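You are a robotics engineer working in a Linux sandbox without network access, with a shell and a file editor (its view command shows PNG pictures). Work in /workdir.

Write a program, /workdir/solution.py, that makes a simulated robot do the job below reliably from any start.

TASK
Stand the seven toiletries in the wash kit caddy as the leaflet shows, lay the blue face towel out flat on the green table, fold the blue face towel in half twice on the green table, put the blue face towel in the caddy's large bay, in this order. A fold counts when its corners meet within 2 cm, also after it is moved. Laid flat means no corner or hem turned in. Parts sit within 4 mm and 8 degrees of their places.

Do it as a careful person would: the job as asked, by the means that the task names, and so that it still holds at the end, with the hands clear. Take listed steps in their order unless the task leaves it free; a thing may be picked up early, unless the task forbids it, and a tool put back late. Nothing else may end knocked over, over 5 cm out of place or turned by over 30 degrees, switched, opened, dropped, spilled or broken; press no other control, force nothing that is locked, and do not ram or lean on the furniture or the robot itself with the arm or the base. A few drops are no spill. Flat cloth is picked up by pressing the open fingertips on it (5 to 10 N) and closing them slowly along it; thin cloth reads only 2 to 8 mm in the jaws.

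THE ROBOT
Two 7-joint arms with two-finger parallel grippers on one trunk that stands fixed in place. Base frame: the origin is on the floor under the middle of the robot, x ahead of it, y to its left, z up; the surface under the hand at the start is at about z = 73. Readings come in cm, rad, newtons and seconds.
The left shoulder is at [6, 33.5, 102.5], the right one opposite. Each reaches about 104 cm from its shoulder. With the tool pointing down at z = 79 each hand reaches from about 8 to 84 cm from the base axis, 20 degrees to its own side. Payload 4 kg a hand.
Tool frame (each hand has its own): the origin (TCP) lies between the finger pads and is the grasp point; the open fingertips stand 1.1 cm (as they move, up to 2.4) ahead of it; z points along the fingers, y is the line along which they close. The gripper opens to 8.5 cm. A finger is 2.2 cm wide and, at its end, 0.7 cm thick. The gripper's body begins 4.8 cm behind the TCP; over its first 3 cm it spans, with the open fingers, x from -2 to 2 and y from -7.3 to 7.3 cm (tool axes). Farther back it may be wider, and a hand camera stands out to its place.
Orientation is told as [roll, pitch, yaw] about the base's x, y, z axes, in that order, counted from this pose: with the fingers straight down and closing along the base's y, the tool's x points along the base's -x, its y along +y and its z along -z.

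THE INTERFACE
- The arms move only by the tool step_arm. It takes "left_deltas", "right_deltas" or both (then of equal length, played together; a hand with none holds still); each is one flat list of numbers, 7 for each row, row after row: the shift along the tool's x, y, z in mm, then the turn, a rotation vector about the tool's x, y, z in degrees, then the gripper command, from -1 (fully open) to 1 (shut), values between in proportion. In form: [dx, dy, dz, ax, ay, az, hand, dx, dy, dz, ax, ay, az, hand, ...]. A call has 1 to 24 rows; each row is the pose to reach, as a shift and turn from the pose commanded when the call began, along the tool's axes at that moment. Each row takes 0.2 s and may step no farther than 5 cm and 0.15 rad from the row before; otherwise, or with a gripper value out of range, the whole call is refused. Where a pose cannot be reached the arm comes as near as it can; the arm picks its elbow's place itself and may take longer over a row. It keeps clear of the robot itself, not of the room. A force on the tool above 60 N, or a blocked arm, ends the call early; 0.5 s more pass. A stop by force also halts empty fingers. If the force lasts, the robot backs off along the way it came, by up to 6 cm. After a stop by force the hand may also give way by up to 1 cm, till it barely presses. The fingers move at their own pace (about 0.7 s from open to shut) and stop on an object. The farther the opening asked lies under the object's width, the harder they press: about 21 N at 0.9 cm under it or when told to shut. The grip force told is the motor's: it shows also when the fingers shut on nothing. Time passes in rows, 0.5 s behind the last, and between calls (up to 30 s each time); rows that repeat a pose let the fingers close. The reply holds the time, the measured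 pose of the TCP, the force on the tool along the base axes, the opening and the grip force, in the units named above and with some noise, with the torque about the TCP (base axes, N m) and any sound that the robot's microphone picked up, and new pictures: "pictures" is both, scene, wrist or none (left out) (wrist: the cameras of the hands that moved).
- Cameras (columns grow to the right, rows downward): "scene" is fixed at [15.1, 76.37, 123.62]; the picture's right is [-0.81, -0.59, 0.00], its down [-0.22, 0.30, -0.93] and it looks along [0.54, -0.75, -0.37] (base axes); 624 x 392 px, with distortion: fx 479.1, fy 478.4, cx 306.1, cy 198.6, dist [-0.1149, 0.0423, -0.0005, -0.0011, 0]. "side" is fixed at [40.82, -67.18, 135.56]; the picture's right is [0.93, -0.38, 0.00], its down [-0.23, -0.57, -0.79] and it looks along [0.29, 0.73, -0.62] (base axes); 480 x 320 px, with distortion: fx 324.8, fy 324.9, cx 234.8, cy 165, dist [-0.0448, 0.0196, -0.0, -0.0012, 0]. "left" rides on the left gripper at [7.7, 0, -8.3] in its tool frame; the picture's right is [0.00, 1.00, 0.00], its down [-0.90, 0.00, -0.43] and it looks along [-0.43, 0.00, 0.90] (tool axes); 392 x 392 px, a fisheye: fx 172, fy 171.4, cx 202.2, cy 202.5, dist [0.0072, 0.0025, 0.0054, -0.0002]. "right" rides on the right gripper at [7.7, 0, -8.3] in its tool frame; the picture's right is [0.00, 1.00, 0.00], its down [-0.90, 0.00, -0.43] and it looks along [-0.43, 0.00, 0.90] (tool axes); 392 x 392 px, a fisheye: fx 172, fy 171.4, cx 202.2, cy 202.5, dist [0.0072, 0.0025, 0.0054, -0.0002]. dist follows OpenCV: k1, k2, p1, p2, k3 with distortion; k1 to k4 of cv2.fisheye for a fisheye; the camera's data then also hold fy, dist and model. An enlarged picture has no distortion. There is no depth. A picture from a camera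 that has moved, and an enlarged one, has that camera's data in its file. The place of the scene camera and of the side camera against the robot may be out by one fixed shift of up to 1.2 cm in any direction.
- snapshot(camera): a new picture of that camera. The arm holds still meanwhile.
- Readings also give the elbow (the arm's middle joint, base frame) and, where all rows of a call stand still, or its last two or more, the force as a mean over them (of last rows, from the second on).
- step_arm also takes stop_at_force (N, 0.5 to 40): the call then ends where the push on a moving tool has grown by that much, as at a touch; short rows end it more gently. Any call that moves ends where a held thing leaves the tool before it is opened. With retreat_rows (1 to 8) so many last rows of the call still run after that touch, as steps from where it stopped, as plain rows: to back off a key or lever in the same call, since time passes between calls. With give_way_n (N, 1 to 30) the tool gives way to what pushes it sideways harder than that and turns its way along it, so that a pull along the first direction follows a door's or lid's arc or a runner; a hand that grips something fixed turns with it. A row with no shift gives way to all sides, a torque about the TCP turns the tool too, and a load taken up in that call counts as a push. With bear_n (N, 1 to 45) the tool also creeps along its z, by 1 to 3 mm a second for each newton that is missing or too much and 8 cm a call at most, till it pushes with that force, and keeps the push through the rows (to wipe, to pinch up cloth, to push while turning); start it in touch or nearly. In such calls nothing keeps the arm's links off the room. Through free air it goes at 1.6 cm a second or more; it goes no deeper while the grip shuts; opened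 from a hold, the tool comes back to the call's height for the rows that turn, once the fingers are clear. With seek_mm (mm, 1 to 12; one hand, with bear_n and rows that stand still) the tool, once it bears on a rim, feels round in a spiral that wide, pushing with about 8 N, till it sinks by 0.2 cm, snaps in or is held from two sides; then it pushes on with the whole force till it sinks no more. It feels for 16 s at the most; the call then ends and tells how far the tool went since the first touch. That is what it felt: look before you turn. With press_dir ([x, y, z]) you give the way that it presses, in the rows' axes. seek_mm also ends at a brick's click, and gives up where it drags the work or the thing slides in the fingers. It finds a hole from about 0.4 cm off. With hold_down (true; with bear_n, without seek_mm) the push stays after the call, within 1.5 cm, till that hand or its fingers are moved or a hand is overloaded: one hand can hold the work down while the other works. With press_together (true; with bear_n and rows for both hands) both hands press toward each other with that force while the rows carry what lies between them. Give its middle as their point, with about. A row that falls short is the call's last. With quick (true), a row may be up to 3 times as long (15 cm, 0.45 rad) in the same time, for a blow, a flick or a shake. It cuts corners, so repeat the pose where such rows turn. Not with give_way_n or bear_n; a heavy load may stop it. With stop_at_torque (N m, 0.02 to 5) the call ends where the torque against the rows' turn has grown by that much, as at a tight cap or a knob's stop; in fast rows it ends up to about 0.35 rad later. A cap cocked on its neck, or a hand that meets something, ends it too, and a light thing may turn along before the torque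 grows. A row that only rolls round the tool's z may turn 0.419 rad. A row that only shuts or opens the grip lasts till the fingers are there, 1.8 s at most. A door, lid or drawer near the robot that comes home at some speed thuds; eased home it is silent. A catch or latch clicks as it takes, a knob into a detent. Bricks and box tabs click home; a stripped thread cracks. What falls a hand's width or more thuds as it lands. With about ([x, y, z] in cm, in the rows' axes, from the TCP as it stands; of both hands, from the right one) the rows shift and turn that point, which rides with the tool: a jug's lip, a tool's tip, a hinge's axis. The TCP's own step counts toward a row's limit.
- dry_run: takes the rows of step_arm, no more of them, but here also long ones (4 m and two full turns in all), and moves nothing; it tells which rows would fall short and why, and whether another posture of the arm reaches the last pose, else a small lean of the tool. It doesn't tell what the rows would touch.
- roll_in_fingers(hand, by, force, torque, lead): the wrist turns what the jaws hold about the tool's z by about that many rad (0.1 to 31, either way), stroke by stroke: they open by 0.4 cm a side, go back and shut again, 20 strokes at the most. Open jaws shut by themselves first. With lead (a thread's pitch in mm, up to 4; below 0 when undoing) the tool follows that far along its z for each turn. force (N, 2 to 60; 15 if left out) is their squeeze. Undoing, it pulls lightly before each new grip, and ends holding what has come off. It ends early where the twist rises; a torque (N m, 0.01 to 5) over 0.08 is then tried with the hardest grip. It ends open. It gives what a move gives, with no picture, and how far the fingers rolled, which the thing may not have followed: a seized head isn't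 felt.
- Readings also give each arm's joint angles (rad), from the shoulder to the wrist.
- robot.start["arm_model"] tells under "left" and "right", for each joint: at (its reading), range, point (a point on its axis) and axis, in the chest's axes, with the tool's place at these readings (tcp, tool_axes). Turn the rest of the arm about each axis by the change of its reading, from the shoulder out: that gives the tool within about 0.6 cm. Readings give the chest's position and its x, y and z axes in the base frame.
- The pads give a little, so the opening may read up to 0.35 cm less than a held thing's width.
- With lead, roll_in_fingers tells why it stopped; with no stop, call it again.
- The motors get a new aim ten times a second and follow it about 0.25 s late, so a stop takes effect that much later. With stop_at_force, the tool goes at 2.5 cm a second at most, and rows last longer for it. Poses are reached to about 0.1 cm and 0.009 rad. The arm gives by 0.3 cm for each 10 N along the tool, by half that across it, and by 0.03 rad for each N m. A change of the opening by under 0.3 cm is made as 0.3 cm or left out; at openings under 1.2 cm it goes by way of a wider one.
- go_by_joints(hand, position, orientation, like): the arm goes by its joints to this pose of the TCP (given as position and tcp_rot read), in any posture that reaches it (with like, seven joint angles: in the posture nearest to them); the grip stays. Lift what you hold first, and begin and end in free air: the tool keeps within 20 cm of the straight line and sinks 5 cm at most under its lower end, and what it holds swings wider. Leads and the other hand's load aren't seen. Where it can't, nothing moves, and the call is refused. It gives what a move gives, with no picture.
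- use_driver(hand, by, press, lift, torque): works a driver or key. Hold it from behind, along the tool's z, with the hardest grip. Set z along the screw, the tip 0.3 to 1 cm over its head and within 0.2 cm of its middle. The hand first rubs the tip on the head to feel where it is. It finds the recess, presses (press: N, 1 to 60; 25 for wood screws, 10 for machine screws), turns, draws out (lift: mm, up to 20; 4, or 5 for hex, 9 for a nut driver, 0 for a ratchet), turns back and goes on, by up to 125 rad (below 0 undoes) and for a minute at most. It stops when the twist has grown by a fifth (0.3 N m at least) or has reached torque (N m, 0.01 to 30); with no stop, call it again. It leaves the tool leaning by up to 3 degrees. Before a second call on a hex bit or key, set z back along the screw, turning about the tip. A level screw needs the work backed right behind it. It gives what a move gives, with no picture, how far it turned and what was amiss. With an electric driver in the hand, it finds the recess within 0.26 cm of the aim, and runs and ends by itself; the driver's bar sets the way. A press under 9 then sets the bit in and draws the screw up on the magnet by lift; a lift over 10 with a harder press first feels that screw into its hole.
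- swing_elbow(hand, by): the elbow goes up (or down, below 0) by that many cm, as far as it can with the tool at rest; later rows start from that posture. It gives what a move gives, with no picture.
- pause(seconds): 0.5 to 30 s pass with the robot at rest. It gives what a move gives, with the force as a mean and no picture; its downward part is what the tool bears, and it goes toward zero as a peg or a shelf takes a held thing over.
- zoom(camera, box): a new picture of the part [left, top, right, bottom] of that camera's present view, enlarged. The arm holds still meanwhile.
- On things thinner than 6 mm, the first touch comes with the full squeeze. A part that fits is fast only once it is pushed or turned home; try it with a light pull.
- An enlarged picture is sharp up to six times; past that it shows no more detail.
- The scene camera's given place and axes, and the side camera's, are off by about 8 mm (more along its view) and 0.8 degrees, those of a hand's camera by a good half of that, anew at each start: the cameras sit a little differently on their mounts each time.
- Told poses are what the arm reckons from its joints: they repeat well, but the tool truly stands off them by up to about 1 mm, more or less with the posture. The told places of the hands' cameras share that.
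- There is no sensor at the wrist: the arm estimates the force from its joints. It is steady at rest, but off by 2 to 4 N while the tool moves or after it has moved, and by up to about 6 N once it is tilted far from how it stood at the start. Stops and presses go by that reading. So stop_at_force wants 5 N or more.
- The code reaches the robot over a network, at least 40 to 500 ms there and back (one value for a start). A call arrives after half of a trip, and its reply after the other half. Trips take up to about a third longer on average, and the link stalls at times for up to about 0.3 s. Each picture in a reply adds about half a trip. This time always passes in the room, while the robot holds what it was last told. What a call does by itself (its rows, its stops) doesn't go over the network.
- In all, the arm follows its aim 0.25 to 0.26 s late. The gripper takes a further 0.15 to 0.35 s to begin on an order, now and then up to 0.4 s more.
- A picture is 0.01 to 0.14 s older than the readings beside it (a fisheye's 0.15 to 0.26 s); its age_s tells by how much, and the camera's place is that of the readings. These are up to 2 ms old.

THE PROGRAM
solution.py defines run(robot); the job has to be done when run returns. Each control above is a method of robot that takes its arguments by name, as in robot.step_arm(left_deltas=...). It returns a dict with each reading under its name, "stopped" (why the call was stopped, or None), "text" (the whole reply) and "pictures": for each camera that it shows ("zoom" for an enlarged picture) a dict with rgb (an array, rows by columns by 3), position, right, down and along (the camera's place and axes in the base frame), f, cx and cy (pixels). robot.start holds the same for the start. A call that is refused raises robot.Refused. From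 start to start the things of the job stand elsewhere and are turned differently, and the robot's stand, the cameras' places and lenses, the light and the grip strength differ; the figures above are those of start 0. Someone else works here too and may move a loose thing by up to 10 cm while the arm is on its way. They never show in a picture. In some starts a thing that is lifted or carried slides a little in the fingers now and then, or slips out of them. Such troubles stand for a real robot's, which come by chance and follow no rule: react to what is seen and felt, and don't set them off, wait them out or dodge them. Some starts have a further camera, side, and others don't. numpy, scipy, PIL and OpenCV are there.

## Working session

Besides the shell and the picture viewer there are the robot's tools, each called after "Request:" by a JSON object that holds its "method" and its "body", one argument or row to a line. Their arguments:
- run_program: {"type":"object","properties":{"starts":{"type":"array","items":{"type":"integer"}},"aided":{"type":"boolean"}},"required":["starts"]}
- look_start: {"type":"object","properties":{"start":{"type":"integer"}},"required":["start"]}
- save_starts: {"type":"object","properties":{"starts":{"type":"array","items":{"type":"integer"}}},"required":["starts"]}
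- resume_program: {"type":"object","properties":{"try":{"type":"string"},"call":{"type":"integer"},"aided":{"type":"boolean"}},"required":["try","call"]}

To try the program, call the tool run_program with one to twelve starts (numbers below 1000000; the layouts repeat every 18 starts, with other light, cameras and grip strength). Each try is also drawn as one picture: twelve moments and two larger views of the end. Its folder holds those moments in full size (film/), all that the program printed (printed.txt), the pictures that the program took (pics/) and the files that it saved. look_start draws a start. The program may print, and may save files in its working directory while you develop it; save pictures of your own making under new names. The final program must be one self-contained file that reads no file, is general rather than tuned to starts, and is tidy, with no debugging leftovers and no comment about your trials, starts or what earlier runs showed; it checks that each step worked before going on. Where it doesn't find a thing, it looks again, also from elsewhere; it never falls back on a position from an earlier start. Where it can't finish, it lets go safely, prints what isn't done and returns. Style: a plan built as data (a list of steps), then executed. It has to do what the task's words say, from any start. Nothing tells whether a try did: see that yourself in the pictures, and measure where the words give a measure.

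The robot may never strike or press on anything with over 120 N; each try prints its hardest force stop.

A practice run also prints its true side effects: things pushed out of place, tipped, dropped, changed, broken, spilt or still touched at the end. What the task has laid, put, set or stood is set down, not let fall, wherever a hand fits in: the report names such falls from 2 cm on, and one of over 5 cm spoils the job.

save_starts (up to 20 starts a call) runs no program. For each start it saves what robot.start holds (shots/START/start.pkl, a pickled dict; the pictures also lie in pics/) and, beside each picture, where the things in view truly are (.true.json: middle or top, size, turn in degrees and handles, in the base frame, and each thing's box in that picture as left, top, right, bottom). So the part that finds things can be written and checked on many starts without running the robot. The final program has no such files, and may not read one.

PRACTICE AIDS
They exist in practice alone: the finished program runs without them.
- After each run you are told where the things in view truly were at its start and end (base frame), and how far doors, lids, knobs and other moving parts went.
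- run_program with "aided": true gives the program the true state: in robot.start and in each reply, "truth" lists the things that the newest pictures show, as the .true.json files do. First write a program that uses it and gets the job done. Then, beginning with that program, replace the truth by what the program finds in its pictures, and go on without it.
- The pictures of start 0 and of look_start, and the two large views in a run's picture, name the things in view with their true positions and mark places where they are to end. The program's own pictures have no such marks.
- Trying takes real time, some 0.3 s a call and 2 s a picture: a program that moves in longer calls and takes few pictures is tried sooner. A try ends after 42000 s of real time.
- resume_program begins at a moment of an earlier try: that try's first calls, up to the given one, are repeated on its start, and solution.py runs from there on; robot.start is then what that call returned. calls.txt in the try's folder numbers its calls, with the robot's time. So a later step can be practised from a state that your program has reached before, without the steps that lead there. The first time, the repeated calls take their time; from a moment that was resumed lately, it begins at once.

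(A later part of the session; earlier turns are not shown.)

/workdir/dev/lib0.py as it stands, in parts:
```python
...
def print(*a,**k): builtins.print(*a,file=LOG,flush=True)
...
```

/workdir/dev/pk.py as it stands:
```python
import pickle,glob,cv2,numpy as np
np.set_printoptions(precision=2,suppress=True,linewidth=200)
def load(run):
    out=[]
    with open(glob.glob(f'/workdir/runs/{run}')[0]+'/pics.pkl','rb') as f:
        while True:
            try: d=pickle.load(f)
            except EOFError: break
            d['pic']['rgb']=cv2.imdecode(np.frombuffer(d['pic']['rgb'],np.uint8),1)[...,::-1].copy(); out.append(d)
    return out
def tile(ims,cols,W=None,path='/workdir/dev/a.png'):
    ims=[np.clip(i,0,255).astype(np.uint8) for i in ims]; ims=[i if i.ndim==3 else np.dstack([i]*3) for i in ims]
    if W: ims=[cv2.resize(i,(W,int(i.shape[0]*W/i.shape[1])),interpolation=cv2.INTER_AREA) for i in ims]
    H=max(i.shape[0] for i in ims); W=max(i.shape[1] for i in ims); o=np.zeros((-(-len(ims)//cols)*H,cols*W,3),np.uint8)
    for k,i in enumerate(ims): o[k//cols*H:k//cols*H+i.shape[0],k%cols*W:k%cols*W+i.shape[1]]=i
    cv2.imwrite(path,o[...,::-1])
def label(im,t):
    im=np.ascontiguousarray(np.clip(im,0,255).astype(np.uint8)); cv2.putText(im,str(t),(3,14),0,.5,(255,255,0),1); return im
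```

```bash
cd /workdir; cat dev/tf.py; for r in 019 024; do python3 dev/tf.py $r | cut -c1-200 | grep -v -e BAY -e '^ *chg' | head -70; done
```

```text
# towel states in the towel's own frame: tf.py run
import sys,glob,re,numpy as np
def nums(s): return np.array([float(x) for x in re.findall(r'-?\d+\.?\d*',s)])
def f(a): return ','.join(f'{x:4.1f}' for x in a)
for r in sorted(glob.glob('/workdir/runs/'+sys.argv[1]+'*')):
    s=int(r.split('start')[1]); R=None; out=[]
    for l in open(r+'/log.txt'):
        if l.startswith('VARIANT'): out.append(l[8:].strip().replace(' ','='))
        if not l.startswith('TOWEL'): continue
        m=re.search(r'c2 \[(.*?)\] d0 \[(.*?)\] d1 \[(.*?)\] d3 \[(.*?)\] top (\S+) open (\S+).*hands \[(.*?)\] \[(.*?)\]',l); c2,d0,d1,d3,hl,hr=[nums(m[i]) for i in (1,2,3,4,7,8)]
        if 'fold_away' in l or 'lay_out' in l:
            a=np.arctan2(d3[1],d3[0])-np.pi/2; R=np.array([[np.cos(a),np.sin(a),0],[-np.sin(a),np.cos(a),0],[0,0,1]])
        if R is None: continue
        t='h' if 'hang' in l else ''
        if 'lay_out' in l: out=[f'a{np.degrees(a):.1f}']; base=c2; continue
        if 'fold_away' in l: out.append(f'{t}F1 a{np.degrees(a):.1f} m[{f((R@(c2-base))[:2])}] L[{f(R@(d0-d3))}] R[{f(R@d1)}]'+(f' hands[{f((R@(hl-d3))[:2])}][{f((R@hr)[:2])}]' if t else '')); base=c2
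        elif 'fold_across' in l: out.append(f'{t}F2 m[{f((R@(c2-base))[:2])}] 0[{f(R@d0)}] 1[{f(R@d1)}] 3[{f(R@d3)}]'+(f' hand[{f((R@hl)[:2])}]' if t else '')); base=c2
    print('==',s,' '.join(o if o[:2] not in('hF',) else '\n  '+o for o in out))
== 282 a-1.4 
  hF1 a-2.6 m[-0.4,-0.2] L[-3.0,-0.9, 0.5] R[-2.7,-0.2, 2.7] hands[-3.1,-2.5][-2.9, 1.0] F1 a0.2 m[ 1.6,-0.0] L[ 0.3,-1.1, 0.9] R[-0.2,-0.7, 1.0] 
  hF2 m[ 0.0, 0.2] 0[-0.8, 2.3, 5.8] 1[-0.2,-0.7, 1.0] 3[-2.7, 6.5, 2.7] hand[-6.8, 3.2] F2 m[ 0.1,-0.3] 0[-0.4,-0.9, 1.1] 1[-0.2,-0.7, 0.5] 3[-0.7,-0.4, 1.8]
== 283 a-2.2 
  hF1 a0.2 m[ 0.6, 0.1] L[-2.3,-0.9, 0.8] R[-3.2,-0.8, 1.2] hands[-2.4,-2.4][-3.0, 1.0] F1 a0.6 m[ 0.3, 0.1] L[ 1.1,-0.9, 0.9] R[-0.2,-0.9, 1.2] 
  hF2 m[ 0.0, 0.3] 0[-0.6, 0.7, 4.4] 1[-0.2,-0.8, 1.1] 3[-2.1, 5.0, 2.9] hand[-6.3, 2.8] F2 m[-0.1,-0.2] 0[-0.2,-0.9, 1.2] 1[-0.1,-0.8, 0.6] 3[-1.3,-0.6, 1.8]
== 284 a-2.2 
  hF1 a-0.8 m[ 0.4, 0.2] L[-2.5,-0.8, 0.8] R[-2.9,-0.6, 0.6] hands[-2.5,-2.6][-2.7, 1.1] F1 a-0.2 m[ 0.4,-0.2] L[ 0.9,-1.0, 0.9] R[-0.3,-0.5, 1.8] 
  hF2 m[ 0.0,-0.2] 0[-1.2, 1.8, 6.2] 1[-0.3,-0.5, 1.6] 3[-3.3, 6.1, 2.7] hand[-6.7, 3.6] F2 m[ 0.0,-0.2] 0[-0.3,-1.5, 1.3] 1[-0.1,-0.6, 0.6] 3[-0.9,-1.0, 2.0]
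== 285 a-2.6 
  hF1 a-1.8 m[ 0.7, 0.1] L[-3.4,-0.8, 1.9] R[-3.3,-0.9, 1.4] hands[-2.8,-2.5][-3.4, 0.8] F1 a0.0 m[ 0.9, 0.1] L[ 0.2,-0.8, 0.9] R[-0.2,-0.8, 1.4] 
  hF2 m[ 0.0, 0.3] 0[-0.7, 2.5, 5.8] 1[-0.2,-0.8, 1.3] 3[-2.4, 6.2, 2.5] hand[-6.8, 3.0] F2 m[ 0.0,-0.2] 0[-0.3,-1.5, 1.5] 1[ 0.0,-0.9, 0.6] 3[-0.4,-0.6, 2.3]
== 286 a-2.8 
  hF1 a-0.4 m[ 0.6, 0.0] L[-2.3,-1.3, 2.1] R[-3.0,-0.6, 1.4] hands[-2.3,-2.7][-2.8, 1.2] F1 a-0.4 m[ 0.1, 0.0] L[-0.2,-1.2, 0.8] R[-0.1,-0.5, 1.3] 
  hF2 m[-0.1, 0.1] 0[-1.1, 1.8, 5.6] 1[ 0.0,-0.5, 1.3] 3[-1.3, 6.1, 2.8] hand[-6.6, 3.3] F2 m[ 0.0,-0.1] 0[-0.5,-1.2, 1.4] 1[ 0.1,-0.5, 0.7] 3[-0.1,-0.3, 2.3]
== 287 a2.0 
  hF1 a3.0 m[ 0.6, 0.1] L[-3.0,-0.9, 0.6] R[-3.1,-0.5, 0.9] hands[-2.7,-2.7][-3.4, 1.1] F1 a6.5 m[ 1.5, 0.2] L[ 0.3,-0.8, 1.1] R[-0.1,-0.5, 1.2] 
  hF2 m[-0.1, 0.2] 0[-0.6, 2.7, 5.7] 1[ 0.0,-0.5, 1.0] 3[-2.7, 6.5, 2.6] hand[-6.7, 3.2] F2 m[ 0.1,-0.1] 0[-0.4,-1.5, 1.0] 1[ 0.0,-0.5, 0.5] 3[-0.6,-0.6, 1.9]
== 288 a-3.2 
  hF1 a-1.4 m[ 0.7,-0.1] L[-2.7,-1.0, 1.1] R[-3.3,-0.6, 0.7] hands[-2.8,-2.6][-3.7, 0.7] F1 a3.0 m[ 2.1, 0.2] L[ 0.7,-1.0, 1.3] R[-0.3,-0.7, 1.5] 
  hF2 m[-0.1, 0.1] 0[-0.8, 2.3, 5.8] 1[-0.3,-0.7, 1.4] 3[-3.6, 5.5, 4.3] hand[-6.6, 3.4] F2 m[-0.0,-0.4] 0[-0.3,-1.2, 1.2] 1[-0.1,-0.6, 0.6] 3[-1.1,-0.0, 2.3]
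== 289 a-3.4 
  hF1 a-2.8 m[ 0.2,-0.1] L[-2.9,-0.6, 1.1] R[-3.1,-0.6, 1.3] hands[-2.8,-2.5][-3.0, 1.2] F1 a-2.6 m[ 0.5,-0.1] L[ 0.5,-0.6, 0.9] R[-0.1,-0.3, 1.5] 
  hF2 m[-0.0, 0.2] 0[-0.1, 1.6, 5.1] 1[ 0.0,-0.3, 1.1] 3[-2.0, 6.1, 2.9] hand[-6.2, 3.1] F2 m[-0.1,-0.0] 0[ 0.3,-1.4, 1.2] 1[ 0.1,-0.4, 0.6] 3[-0.3,-0.3, 1.9]
== 290 a-1.6 
  hF1 a-0.6 m[ 0.2, 0.1] L[-2.7,-1.2, 1.3] R[-2.7, 0.2, 2.9] hands[-2.6,-2.9][-2.7, 1.4] F1 a-0.4 m[ 0.1,-0.2] L[ 0.6,-1.3, 1.2] R[ 0.0,-0.3, 0.5] 
  hF2 m[ 0.1, 0.5] 0[-0.5, 1.5, 4.8] 1[ 0.0,-0.3, 0.5] 3[-1.7, 5.5, 2.5] hand[-6.2, 3.2] F2 m[ 0.0,-0.1] 0[-0.2,-0.8, 1.3] 1[ 0.0,-0.3, 0.5] 3[-0.8,-0.5, 2.2]
== 291 a-4.3 
  hF1 a-1.4 m[ 0.7, 0.0] L[-2.3,-0.4, 1.1] R[-3.4,-0.8, 1.4] hands[-2.1,-2.1][-3.1, 0.9] F1 a-1.0 m[ 0.2, 0.0] L[ 1.2,-0.6, 1.2] R[-0.4,-0.8, 1.1] 
  hF2 m[ 0.1, 0.1] 0[-0.9, 1.8, 5.8] 1[-0.5,-0.8, 1.0] 3[-2.4, 5.2, 2.5] hand[-6.5, 3.4] F2 m[ 0.0,-0.1] 0[-0.6,-1.9, 1.2] 1[-0.4,-0.8, 0.5] 3[-1.4,-0.8, 2.0]
== 292 a-2.4 
  hF1 a-0.4 m[ 0.6, 0.1] L[-2.5,-0.8, 0.6] R[-3.3,-0.7, 1.1] hands[-2.4,-2.5][-3.2, 1.0] F1 a-0.8 m[ 0.1, 0.0] L[ 0.8,-0.9, 0.8] R[-0.2,-0.7, 1.4] 
  hF2 m[-0.1,-0.1] 0[-0.7, 1.7, 5.7] 1[-0.2,-0.6, 1.4] 3[-2.5, 5.5, 2.3] hand[-6.6, 3.3] F2 m[ 0.1,-0.3] 0[-0.4,-1.4, 1.2] 1[-0.1,-0.6, 0.6] 3[-1.1,-0.6, 1.9]
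== 293 a-1.6 
  hF1 a-0.2 m[ 0.1, 0.1] L[-2.5,-0.8, 0.6] R[-2.7,-0.1, 3.7] hands[-2.4,-2.5][-2.7, 1.2] F1 a-0.4 m[ 0.1, 0.0] L[ 0.7,-0.8, 0.9] R[ 0.2,-0.3, 0.7] 
  hF2 m[-0.1,-0.1] 0[-0.0, 2.1, 4.9] 1[ 0.2,-0.3, 0.8] 3[-2.0, 6.3, 2.9] hand[-6.1, 3.3] F2 m[ 0.0,-0.3] 0[ 0.1,-0.4, 1.2] 1[ 0.2,-0.3, 0.5] 3[-0.4, 0.2, 1.9]
== 324 a-0.2 
  hF1 a1.4 m[ 0.6, 0.2] L[-2.5,-1.2, 0.7] R[-3.5, 0.1, 2.1] hands[-2.6,-2.9][-3.8, 0.9] F1 a5.4 m[ 2.1, 0.0] L[ 1.0,-1.3, 1.0] R[-0.2,-0.5, 1.2] 
  hF2 m[ 0.0, 0.2] 0[-0.7, 2.0, 6.0] 1[-0.2,-0.5, 1.2] 3[-2.2, 5.5, 2.7] hand[-6.5, 3.5] F2 m[ 0.1,-0.2] 0[-0.0,-1.2, 1.3] 1[-0.3,-0.6, 0.4] 3[-0.8,-0.8, 2.1] kind=edge stroke=-1.1 kind=edge at=5.0
== 325 a-1.8 
  hF1 a-0.4 m[ 0.1,-0.1] L[-2.4,-0.5, 1.0] R[-2.9,-0.5, 1.3] hands[-2.3,-2.2][-2.8, 1.2] F1 a0.0 m[ 0.4, 0.0] L[ 0.8,-0.7, 1.2] R[ 0.0,-0.5, 1.4] 
  hF2 m[ 0.0, 0.4] 0[ 0.0, 1.3, 4.9] 1[ 0.1,-0.6, 1.1] 3[-1.7, 5.4, 2.6] hand[-5.8, 3.1] F2 m[ 0.0,-0.4] 0[ 0.2,-0.9, 1.3] 1[ 0.2,-0.5, 0.6] 3[-0.5, 0.1, 2.0] kind=wall stroke=-1.1 kind=wall at=1.0
== 326 a-4.1 
  hF1 a-2.6 m[ 0.7, 0.0] L[-2.7,-0.4, 1.4] R[-3.1,-0.7, 1.5] hands[-2.6,-2.2][-2.9, 0.9] F1 a-1.8 m[ 0.4,-0.1] L[ 0.9,-0.7, 1.4] R[ 0.0,-0.6, 1.4] 
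  hF2 m[-0.0, 0.4] 0[-0.4, 1.2, 5.0] 1[ 0.1,-0.7, 1.0] 3[-1.8, 5.1, 2.6] hand[-5.8, 3.2] F2 m[ 0.0,-0.3] 0[-0.3,-1.3, 1.3] 1[ 0.1,-0.7, 0.6] 3[-0.9,-0.0, 2.0] kind=edge stroke=-1.1 kind=edge at=3.0
== 327 a3.3 
  hF1 a2.2 m[-0.2,-0.2] L[-2.9,-0.7, 1.2] R[-2.7, 0.0, 2.8] hands[-2.7,-2.3][-2.6, 0.9] F1 a2.3 m[ 0.1,-0.0] L[ 0.1,-0.5, 1.4] R[ 0.5,-0.7, 0.5] 
  hF2 m[-0.3,-0.7] 0[ 0.2, 3.7, 5.2] 1[ 0.4,-0.6, 0.2] 3[-0.9, 6.4, 2.4] hand[-5.6, 3.2] F2 m[-0.0,-0.5] 0[ 0.7,-1.2, 1.5] 1[ 0.4,-0.7, 0.3] 3[ 0.8,-0.1, 2.4] kind=edge stroke=0.0 kind=edge at=5.0
== 328 a-3.0 
  hF1 a-1.6 m[ 0.5,-0.2] L[-2.6,-0.7, 0.7] R[-3.0,-0.5, 1.1] hands[-2.5,-2.4][-2.9, 1.3] F1 a-1.2 m[ 0.3, 0.1] L[ 0.9,-0.8, 1.1] R[-0.1,-0.6, 1.5] 
  hF2 m[-0.1, 0.1] 0[-0.0, 2.3, 5.6] 1[ 0.0,-0.6, 1.3] 3[-3.6, 5.8, 3.8] hand[-6.3, 3.3] F2 m[ 0.1,-0.2] 0[ 0.2,-1.5, 1.1] 1[ 0.1,-0.6, 0.5] 3[-0.6,-0.3, 2.2] kind=wall stroke=0.0 kind=wall at=1.0
== 329 a-0.4 
  hF1 a0.8 m[ 0.7, 0.2] L[-3.1,-0.7, 1.7] R[-3.2,-1.2, 1.5] hands[-2.7,-2.1][-3.1, 0.6] F1 a1.4 m[ 0.4,-0.1] L[ 0.4,-0.7, 1.1] R[-0.2,-1.0, 1.3] 
  hF2 m[-0.1, 0.2] 0[-0.4, 1.4, 4.8] 1[-0.1,-1.1, 1.1] 3[-1.1, 2.5, 5.1] hand[-6.0, 2.8] F2 m[-0.0,-0.3] 0[-0.3,-0.8, 1.5] 1[-0.0,-1.1, 0.7] 3[-0.7,-0.2, 2.4] kind=edge stroke=0.0 kind=edge at=3.0
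== 330 a0.4 
  hF1 a-0.4 m[-0.4, 0.2] L[-2.7,-0.9, 0.4] R[-2.3,-0.4, 2.0] hands[-2.5,-2.7][-2.4, 1.2] F1 a-0.2 m[ 0.3,-0.1] L[ 0.5,-1.0, 0.8] R[-0.2,-0.8, 0.5] 
  hF2 m[ 0.1, 0.1] 0[-0.5, 2.9, 5.7] 1[-0.1,-0.7, 0.5] 3[-2.3, 6.4, 2.8] hand[-6.6, 3.5] F2 m[ 0.0,-0.2] 0[-0.1,-1.1, 1.0] 1[-0.2,-0.7, 0.5] 3[-0.5,-0.7, 1.7] kind=edge stroke=1.0 kind=edge at=5.0
== 331 a-1.0 
  hF1 a-0.8 m[ 0.1, 0.0] L[-2.8,-0.9, 1.0] R[-2.6, 0.7, 3.3] hands[-2.6,-2.6][-2.6, 1.5] F1 a-1.4 m[ 0.2,-0.2] L[ 0.3,-0.9, 1.3] R[ 0.2,-0.2, 0.6] 
  hF2 m[-0.0, 0.5] 0[ 0.2, 1.8, 4.9] 1[ 0.1,-0.3, 0.5] 3[-1.9, 6.4, 2.6] hand[-5.9, 3.1] F2 m[-0.1,-0.1] 0[ 0.4,-1.0, 1.1] 1[ 0.1,-0.4, 0.5] 3[ 0.0,-0.1, 2.2] kind=wall stroke=1.0 kind=wall at=1.0
== 332 a-2.0 
  hF1 a0.0 m[ 0.6, 0.1] L[-2.5,-0.5, 0.0] R[-3.3,-0.7, 1.2] hands[-2.3,-2.4][-3.1, 1.0] F1 a-0.4 m[ 0.3, 0.0] L[ 0.7,-0.9, 0.9] R[-0.3,-0.7, 1.2] 
  hF2 m[-0.0, 0.1] 0[-0.1, 1.8, 5.3] 1[-0.2,-0.7, 1.1] 3[-2.5, 4.4, 5.3] hand[-6.1, 3.3] F2 m[ 0.0, 0.0] 0[ 0.1,-1.1, 1.1] 1[-0.2,-0.7, 0.6] 3[-0.5,-0.1, 1.8] kind=edge stroke=1.0 kind=edge at=3.0
== 333 a-3.0 
  hF1 a-2.4 m[ 0.3,-0.1] L[-2.9,-0.7, 1.0] R[-2.9,-0.6, 1.2] hands[-2.6,-2.4][-2.7, 0.9] F1 a-2.6 m[ 0.2, 0.1] L[ 0.3,-0.8, 1.3] R[ 0.0,-0.7, 1.3] 
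  hF2 m[-0.1, 0.2] 0[-0.2, 1.5, 5.0] 1[ 0.2,-0.6, 0.9] 3[-2.1, 6.3, 2.6] hand[-6.0, 3.0] F2 m[ 0.1,-0.1] 0[ 0.1,-1.3, 1.1] 1[ 0.1,-0.6, 0.5] 3[-0.2,-0.3, 2.1] kind=edge stroke=0.0 kind=edge at=5.0
== 334 a-3.0 
  hF1 a-1.2 m[ 0.5, 0.1] L[-2.6,-0.6, 1.0] R[-3.0,-0.6, 1.1] hands[-2.5,-2.4][-2.9, 1.2] F1 a-1.0 m[ 0.4, 0.0] L[ 0.8,-0.7, 1.2] R[-0.1,-0.6, 1.3] 
  hF2 m[-0.0, 0.2] 0[ 0.3, 1.5, 4.8] 1[-0.1,-0.6, 1.1] 3[-1.6, 5.4, 2.6] hand[-5.9, 2.9] F2 m[-0.1,-0.4] 0[ 0.3,-1.0, 1.4] 1[ 0.0,-0.6, 0.6] 3[-0.5,-0.3, 2.1] kind=wall stroke=0.0 kind=wall at=1.0
== 335 a-7.5 
  hF1 a-3.8 m[ 1.0,-0.0] L[-1.9,-0.5, 0.9] R[-3.6,-0.7, 1.4] hands[-2.1,-2.2][-3.2, 1.2] F1 a-3.8 m[ 0.2, 0.1] L[ 1.4,-0.8, 1.3] R[-0.3,-0.8, 1.0] 
  hF2 m[ 0.0, 0.0] 0[-0.1, 2.3, 5.2] 1[-0.3,-0.8, 0.9] 3[-2.8, 4.3, 4.8] hand[-6.4, 3.5] F2 m[ 0.0,-0.3] 0[ 0.1,-0.6, 1.2] 1[-0.3,-0.8, 0.6] 3[-1.7, 0.6, 2.1] kind=edge stroke=0.0 kind=edge at=3.0
```

```bash
cd /workdir && cat dev/stages.py; ls runs/025_start347/pics | tail -40 | tr '\n' ' '; grep -e TOWEL -e CORNER -e GRIPS -e SEEN runs/024_start335/log.txt | cut -c1-260
```

```text
# top-down warps of the towel stages of an unaided run: stages.py run -> dev/a.png
import sys,glob,json,numpy as np,cv2
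def load(f):
    j=json.load(open(f[:-3]+'json')); j['f_']=f; return j
def warp(j,mid,z,half,n):
    im=cv2.imread(j['f_']); A=np.array([j['right'],j['down'],j['along']]).T
    t=np.linspace(half,-half,n); X,Y=np.meshgrid(mid[0]+t,mid[1]+t,indexing='ij')
    L=(np.dstack([X,Y,0*X+z])-j['position'])@A
    return cv2.remap(cv2.GaussianBlur(im,(0,0),0.8),np.float32(L[...,0]/L[...,2]*j['f']+j['cx']),np.float32(L[...,1]/L[...,2]*j['f']+j['cy']),cv2.INTER_LINEAR)
rows=[]
for r in sorted(glob.glob('runs/'+sys.argv[1]+'_*')):
    J=[load(f) for f in sorted(glob.glob(r+'/pics/*_zoom.png'),key=lambda f:int(f.split('/')[-1].split('_')[0]))]
    pairs=[(a,b) for a,b in zip(J,J[1:]) if abs(a['position'][2]-104)<2 and abs(b['position'][2]-104)<2 and abs(a['position'][1]-b['position'][1]-34)<3]
    T=[]
    for (a,b),half,z in zip(pairs[-3:],(18,17,11),(73.3,74,75)):
        mid=(np.array(a['position'])+b['position'])[:2]/2-[2,0]; T.append(warp(b,mid,z,half,160))
    T.append(warp(J[-1],J[-1]['position'][:2],75.2,11,160)); row=np.hstack(T)
    cv2.putText(row,r.split('start')[1]+f' ({len(pairs)})',(2,12),0,0.45,(0,255,255),1); rows.append(row)
if len(rows)%2: rows.append(0*rows[0])
cv2.imwrite('dev/a.png',np.vstack([np.hstack(rows[i:i+2]) for i in range(0,len(rows),2)]))
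355_zoom.json 355_zoom.png 359_zoom.json 359_zoom.png 362_zoom.json 362_zoom.png 366_zoom.json 366_zoom.png 367_zoom.json 367_zoom.png 389_zoom.json 389_zoom.png 393_zoom.json 393_zoom.png 397_zoom.json 397_zoom.png 398_zoom.json 398_zoom.png 407_zoom.json 407_zoom.png 408_zoom.json 408_zoom.png 416_zoom.json 416_zoom.png 420_zoom.json 420_zoom.png 424_zoom.json 424_zoom.png 433_zoom.json 433_zoom.png 441_zoom.json 441_zoom.png 444_zoom.json 444_zoom.png 450_zoom.json 450_zoom.png 453_zoom.json 453_zoom.png 471_zoom.json 471_zoom.png TOWEL  find_towel c2 [ 70.8 -11.8  73.3] d0 [-8.1 14.3  0. ] d1 [-17.1   8.3   1.8] d3 [ 2. 24.  0.] top 78.4 open 0.41 quad [  3.5  21.7 -12.2  19.7 -16.7   7.2   0.    0. ] hands [-10.06  29.42  22.37] [-10.09  -4.62  22.22] |
SEEN [-12.47  19.77 -17.26   7.04   0.35   0.14   4.22  21.18] sides [13.6  18.91 21.39 16.75] area 338
GRIPS [0.84, 0.65]
TOWEL  lay_out c2 [ 75.7 -10.8  73.3] d0 [-21.1  29.1   0.2] d1 [-28.    3.4   0.1] d3 [-0.2 27.1  0.4] top 76.3 open 0.87 quad [ -0.2  27.1 -23.4  27.3 -28.    3.4   0.    0. ] hands [-18.87  30.56  22.3 ] [-18.89  -3.3   22.24] |
SEEN [-26.02  25.55 -28.32   3.43   0.24   0.     0.05  27.01] sides [22.24 28.77 27.01 26.11] area 722
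GRIPS [0.67, 0.79]
TOWEL  lay_out c2 [ 74.5 -13.8  73.3] d0 [-24.   33.4   0.3] d1 [-27.5   5.1   0.1] d3 [ 3.7 28.1  0.7] top 74.0 open 0.99 quad [  3.7  28.1 -24.   33.4 -27.5   5.1   0.    0. ] hands [-17.66  33.59  22.25] [-17.71  -0.42  22.2 ] |
SEEN [-24.2   33.55 -27.68   5.06   0.16  -0.06   3.93  28.1 ] sides [28.7  28.3  28.41 28.66] area 821
GRIPS [0.41, 0.67]
CORNER 3 moved [ 0.02 -0.08] err [0.19 0.03] [ 5.29 -0.17]
CORNER 2 moved [0.2  0.11] err [ 0.19 -0.03] [ 5.69 -0.03]
TOWEL hang fold_away c2 [ 75.5 -13.9  73.3] d0 [ 0.  28.1  1.4] d1 [-3.6 -0.5  1.4] d3 [ 1.9 28.5  0.5] top 75.8 open 0.5 quad [  1.9  28.5 -10.6  30.  -13.9   1.4   0.    0. ] hands [-0.31 26.49  3.38] [-3.11  1.36  3.34] |
TOWEL  fold_away c2 [ 75.7 -13.8  73.3] d0 [ 3.2 27.5  1.3] d1 [-0.4 -0.8  1. ] d3 [ 1.9 28.4  0. ] top 74.8 open 0.52 quad [  3.2  27.5 -10.8  29.9 -14.    1.2  -0.4  -0.8] hands [-14.03  33.28  22.31] [-14.04  -0.52  22.2 ] |
SEEN [-11.32  29.86 -14.33   1.24  -0.06  -0.91   3.55  27.36] sides [28.79 14.42 28.5  15.08] area 430
GRIPS [0.65]
CORNER 2 moved [-0.22 -0.32] err [-0.15 -1.41] [ 0.25 -0.61]
TOWEL hang fold_across c2 [ 75.7 -13.8  73.3] d0 [0.1 2.3 5.2] d1 [-0.4 -0.8  0.9] d3 [-2.5  4.5  4.8] top 78.5 open 0.27 quad [  1.2  13.9 -12.8  14.9 -14.    1.4  -0.4  -0.8] hands [-6.14  3.95  4.59] [-20.16 -20.5   22.2 ] |
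TOWEL  fold_across c2 [ 75.7 -14.1  73.3] d0 [ 0.1 -0.6  1.2] d1 [-0.4 -0.8  0.6] d3 [-1.7  0.7  2.1] top 76.6 open 0.27 quad [  1.2  13.9 -12.7  15.  -14.1   1.6   0.1  -0.6] hands [-12.2   24.87  22.25] [-12.29  -8.91  22.24] |
SEEN [-12.96  14.98 -14.45   1.68   0.37  -0.3    1.49  13.76] sides [13.39 14.95 14.1  14.51] area 217
GRIPS [1.25]
TOWEL hang put_in_bay c2 [75.5 -9.  88.2] d0 [-0.1  0.   2.2] d1 [-0.5  0.2  1. ] d3 [-1.4  1.8  4.1] top 92.3 open 0.11 quad [  1.4   3.7 -11.    6.2 -12.3  -1.    0.5   0. ] hands [-40.48  61.01  14.81] [-3.8   2.08  2.42] |
TOWEL hang put_in_bay c2 [ 71.6 -31.9  75. ] d0 [ 0.  -0.1  2.3] d1 [-0.4  0.1  1.1] d3 [-1.3  1.2  4.4] top 79.4 open 0.21 quad [  1.4  10.3 -12.3  12.1 -12.6  -0.4   0.   -0.1] hands [-36.6   83.91  28.01] [-3.69  1.51  2.69] |
TOWEL hang put_in_bay c2 [ 71.4 -35.   73.7] d0 [0.8 2.2 5. ] d1 [0.3 1.9 4. ] d3 [-1.3  3.6  6.4] top 80.1 open 0.24 quad [  1.6  13.7 -12.1  15.2 -12.7   2.8   0.    0. ] hands [-36.4   87.03  29.31] [-3.39  4.37  5.01] |
TOWEL bay lies_in_bay c2 [ 71.4 -35.   73.7] d0 [0.6 0.3 1.1] d1 [0.2 0.1 0.6] d3 [-1.  1.  3.] top 78.0 open 0.25 quad [  1.7  13.4 -12.1  15.2 -13.    2.9   0.6   0.3] hands [-36.39  87.01  29.31] [-13.53   7.29  20.15] |
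TOWEL bay lies_in_bay c2 [ 71.4 -35.   73.7] d0 [0.6 0.3 1.1] d1 [0.2 0.1 0.6] d3 [-1.  1.  3.] top 78.0 open 0.25 quad [  1.7  13.4 -12.1  15.2 -13.    2.9   0.6   0.3] hands [-36.39  87.01  29.31] [-13.44   7.35  20.26] |
TOWEL bay lies_in_bay c2 [ 71.3 -32.7  73.7] d0 [ 0.7 -1.8  1.5] d1 [ 0.4 -1.6  0.6] d3 [-0.7 -0.9  3.3] top 78.0 open 0.24 quad [  1.7  11.4 -12.   12.9 -13.1   0.7   0.7  -1.8] hands [-36.29  84.71  29.31] [-13.35   4.97  20.22] |
```

```bash
cd /workdir && cat > dev/st2.py <<'E'
# close top-down warps of the open corner at the towel stages: st2.py rundir... -> dev/a.png
import sys,glob,json,numpy as np,cv2
def load(f):
    j=json.load(open(f[:-3]+'json')); j['f_']=f; return j
def warp(j,mid,z,half,n):
    im=cv2.imread(j['f_']); A=np.array([j['right'],j['down'],j['along']]).T
    t=np.linspace(half,-half,n); X,Y=np.meshgrid(mid[0]+t,mid[1]+t,indexing='ij')
    L=(np.dstack([X,Y,0*X+z])-j['position'])@A
    return cv2.remap(im,np.float32(L[...,0]/L[...,2]*j['f']+j['cx']),np.float32(L[...,1]/L[...,2]*j['f']+j['cy']),cv2.INTER_LINEAR)
rows=[]
for r in sys.argv[1:]:
    r='runs/'+r
    J=[load(f) for f in sorted(glob.glob(r+'/pics/*_zoom.png'),key=lambda f:int(f.split('/')[-1].split('_')[0]))]
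    pairs=[(a,b) for a,b in zip(J,J[1:]) if abs(a['position'][2]-104)<2 and abs(b['position'][2]-104)<2 and abs(a['position'][1]-b['position'][1]-34)<3]
    T=[]
    for (a,b),half,z in zip(pairs[-3:],(18,17,11),(73.3,74,75)):
        mid=(np.array(a['position'])+b['position'])[:2]/2-[2,0]; T.append(warp(b,mid,z,half,330))
    T.append(warp(J[-1],J[-1]['position'][:2]+np.array([-7,0]),75.2,11,330)); row=np.hstack(T)
    cv2.putText(row,r.split('start')[1],(2,12),0,0.45,(0,255,255),1); rows.append(row)
cv2.imwrite('dev/a.png',np.vstack(rows))
E
python3 dev/st2.py 025_start347 023_start313 023_start317
```

```text
(no output)
```

View /workdir/dev/a.png

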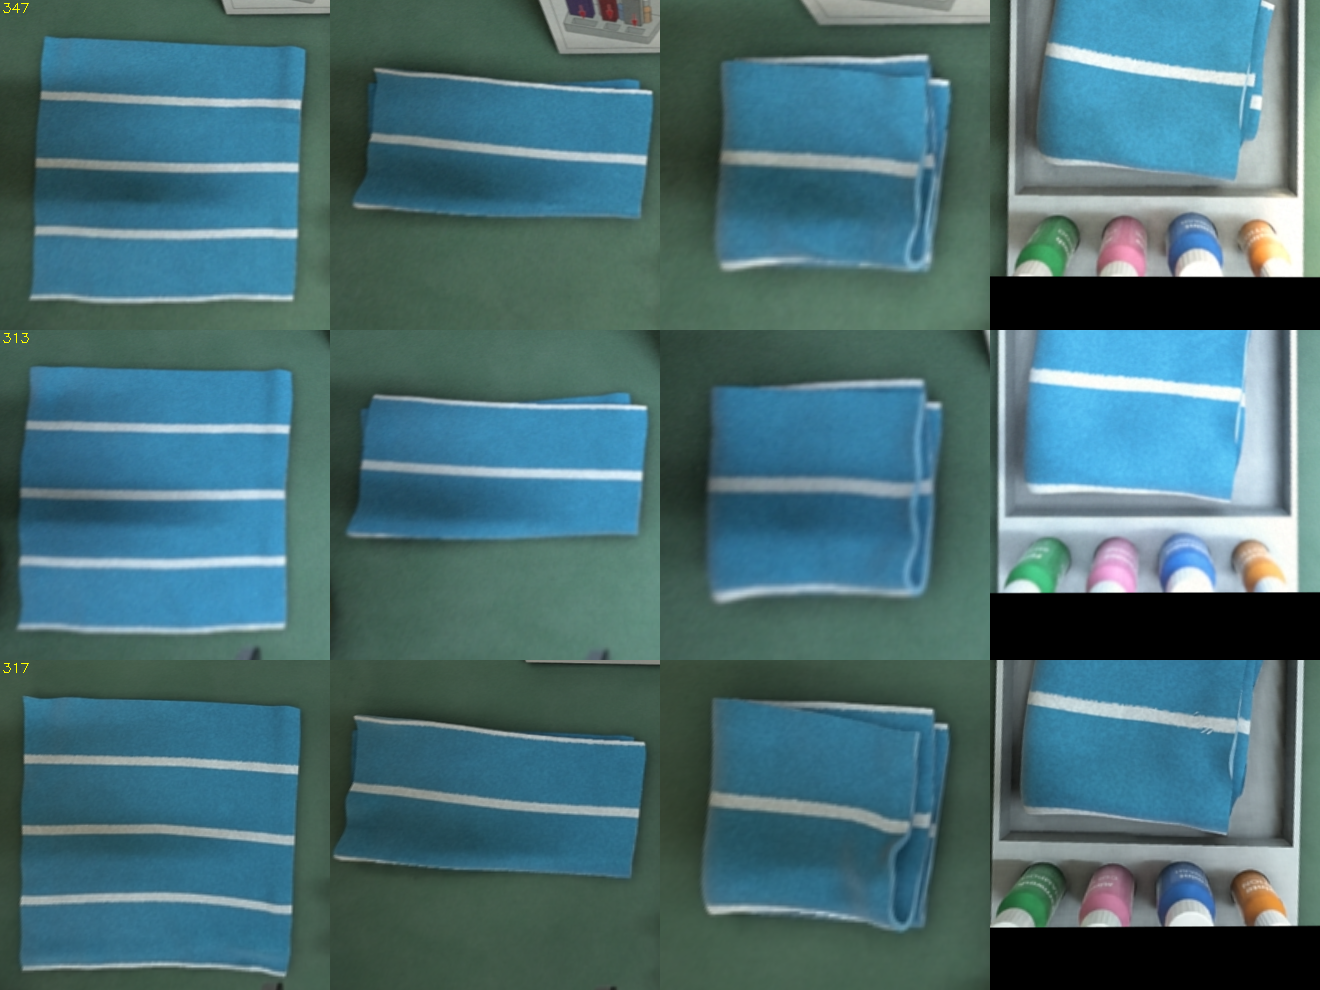

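```bash
cd /workdir && cat > dev/st3.py <<'E'
# the two pictures before the first fold's release and the hover pictures: st3.py rundir... -> dev/a.png
import sys,glob,json,numpy as np,cv2
def load(f):
    j=json.load(open(f[:-3]+'json')); j['f_']=f; return j
rows=[]
for r in sys.argv[1:]:
    r='runs/'+r
    J=[load(f) for f in sorted(glob.glob(r+'/pics/*_zoom.png'),key=lambda f:int(f.split('/')[-1].split('_')[0]))]
    I=[i for i,(a,b) in enumerate(zip(J,J[1:])) if abs(a['position'][2]-104)<2 and abs(b['position'][2]-104)<2 and abs(a['position'][1]-b['position'][1]-34)<3]
    i=I[-2]; print(r,[ (j['f_'].split('/')[-1],np.round(j['position'],1).tolist()) for j in J[I[-3]+2:i]])
    row=np.hstack([cv2.resize(cv2.imread(j['f_']),(330,330),interpolation=cv2.INTER_AREA) for j in J[i-4:i]])
    cv2.putText(row,r.split('start')[1],(2,12),0,0.45,(0,255,255),1); rows.append(row)
cv2.imwrite('dev/a.png',np.vstack(rows))
E
python3 dev/st3.py 025_start347 023_start313 025_start348
```

```text
runs/025_start347 [('397_zoom.png', [43.6, 24.0, 93.0]), ('398_zoom.png', [43.8, -16.6, 93.1]), ('407_zoom.png', [67.0, 22.2, 87.5]), ('408_zoom.png', [66.1, -18.0, 87.6])]
runs/023_start313 [('358_zoom.png', [41.3, 43.2, 92.9]), ('359_zoom.png', [40.8, 1.8, 93.2]), ('368_zoom.png', [64.0, 41.4, 87.5]), ('369_zoom.png', [62.8, -0.0, 87.4])]
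runs/025_start348 [('388_zoom.png', [47.2, 18.2, 92.9]), ('389_zoom.png', [46.7, -21.7, 93.1]), ('397_zoom.png', [70.4, 17.5, 87.5]), ('398_zoom.png', [69.6, -22.3, 87.6])]
```

View /workdir/dev/a.png

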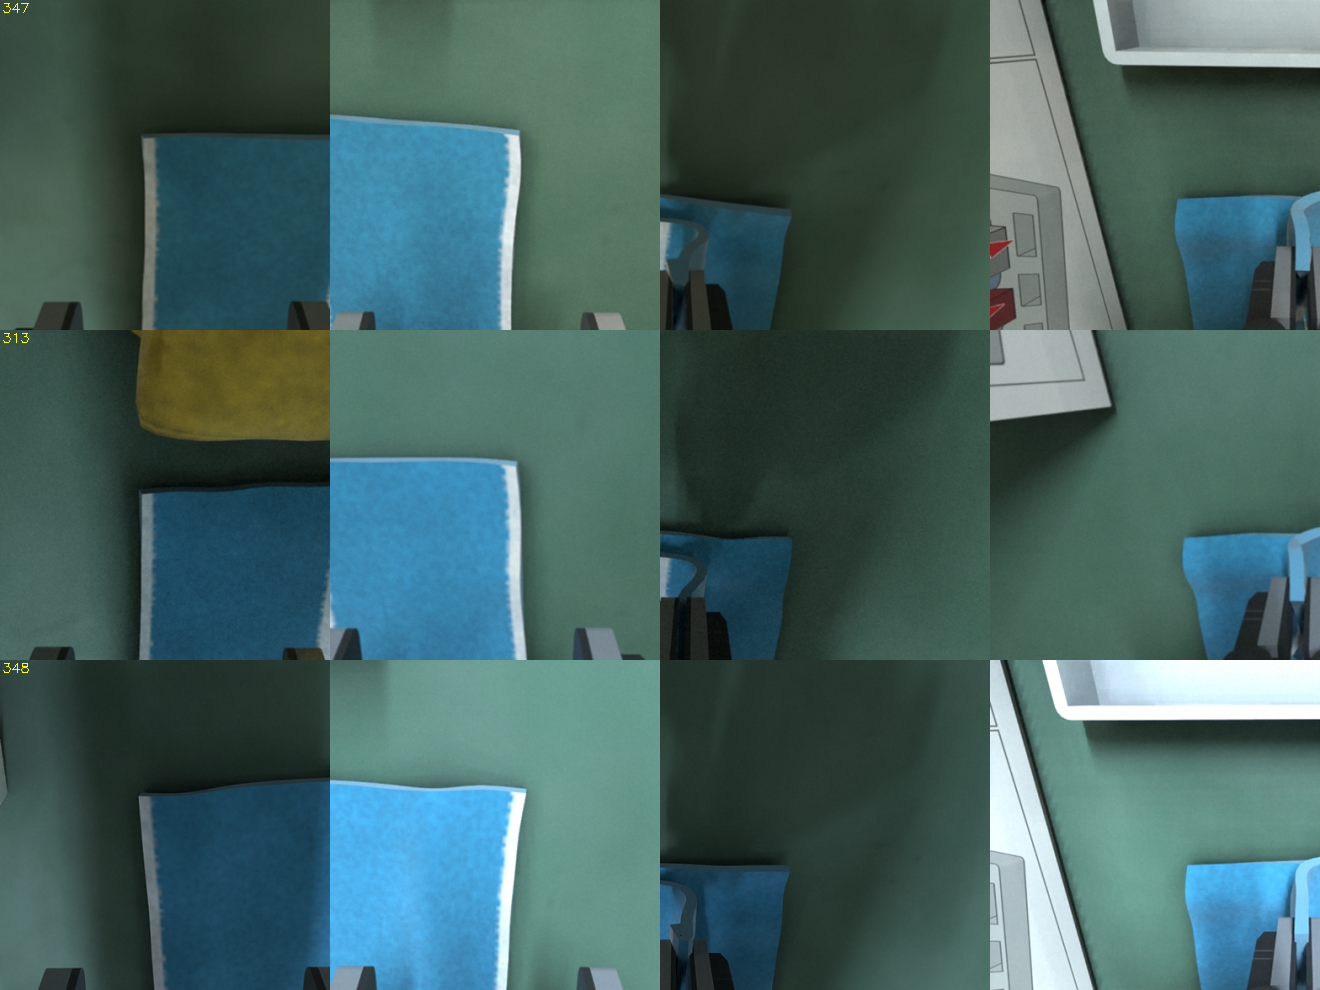

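```bash
cd /workdir && ls runs/025_start347; grep -n zoom runs/025_start347/calls.txt | tail -16 | cut -c1-150; sed -n '365,376p' runs/025_start347/calls.txt | cut -c1-250; cat dev/off.py
```

```text
calls.txt
film
film.png
pics
printed.txt
solution.py
330:330 500.2 s zoom
350:350 535.8 s zoom
354:354 540.1 s zoom
358:358 547.9 s zoom
359:359 548.1 s zoom
367:367 561.0 s zoom
368:368 561.1 s zoom
376:376 572.5 s zoom
380:380 578.1 s zoom
384:384 583.4 s zoom
392:392 596.0 s zoom
400:400 607.3 s zoom
403:403 610.7 s zoom
408:408 627.1 s zoom
411:411 632.4 s zoom
428:428 661.9 s zoom
365 559.8 s step_arm
366 560.9 s pause
367 561.0 s zoom
368 561.1 s zoom
369 562.8 s step_arm
370 564.0 s step_arm
371 565.3 s step_arm
372 566.9 s step_arm
373 568.1 s step_arm
374 571.3 s step_arm
375 572.4 s pause
376 572.5 s zoom
from pk import *
import pickle,time,glob,os
src=''.join(open('/workdir/dev/'+f).read() for f in sorted(os.listdir('/workdir/dev')) if f[0]=='p' and f[1].isdigit())
exec(src)
LOGGED=[]
def log(*a): LOGGED.append(a)
```

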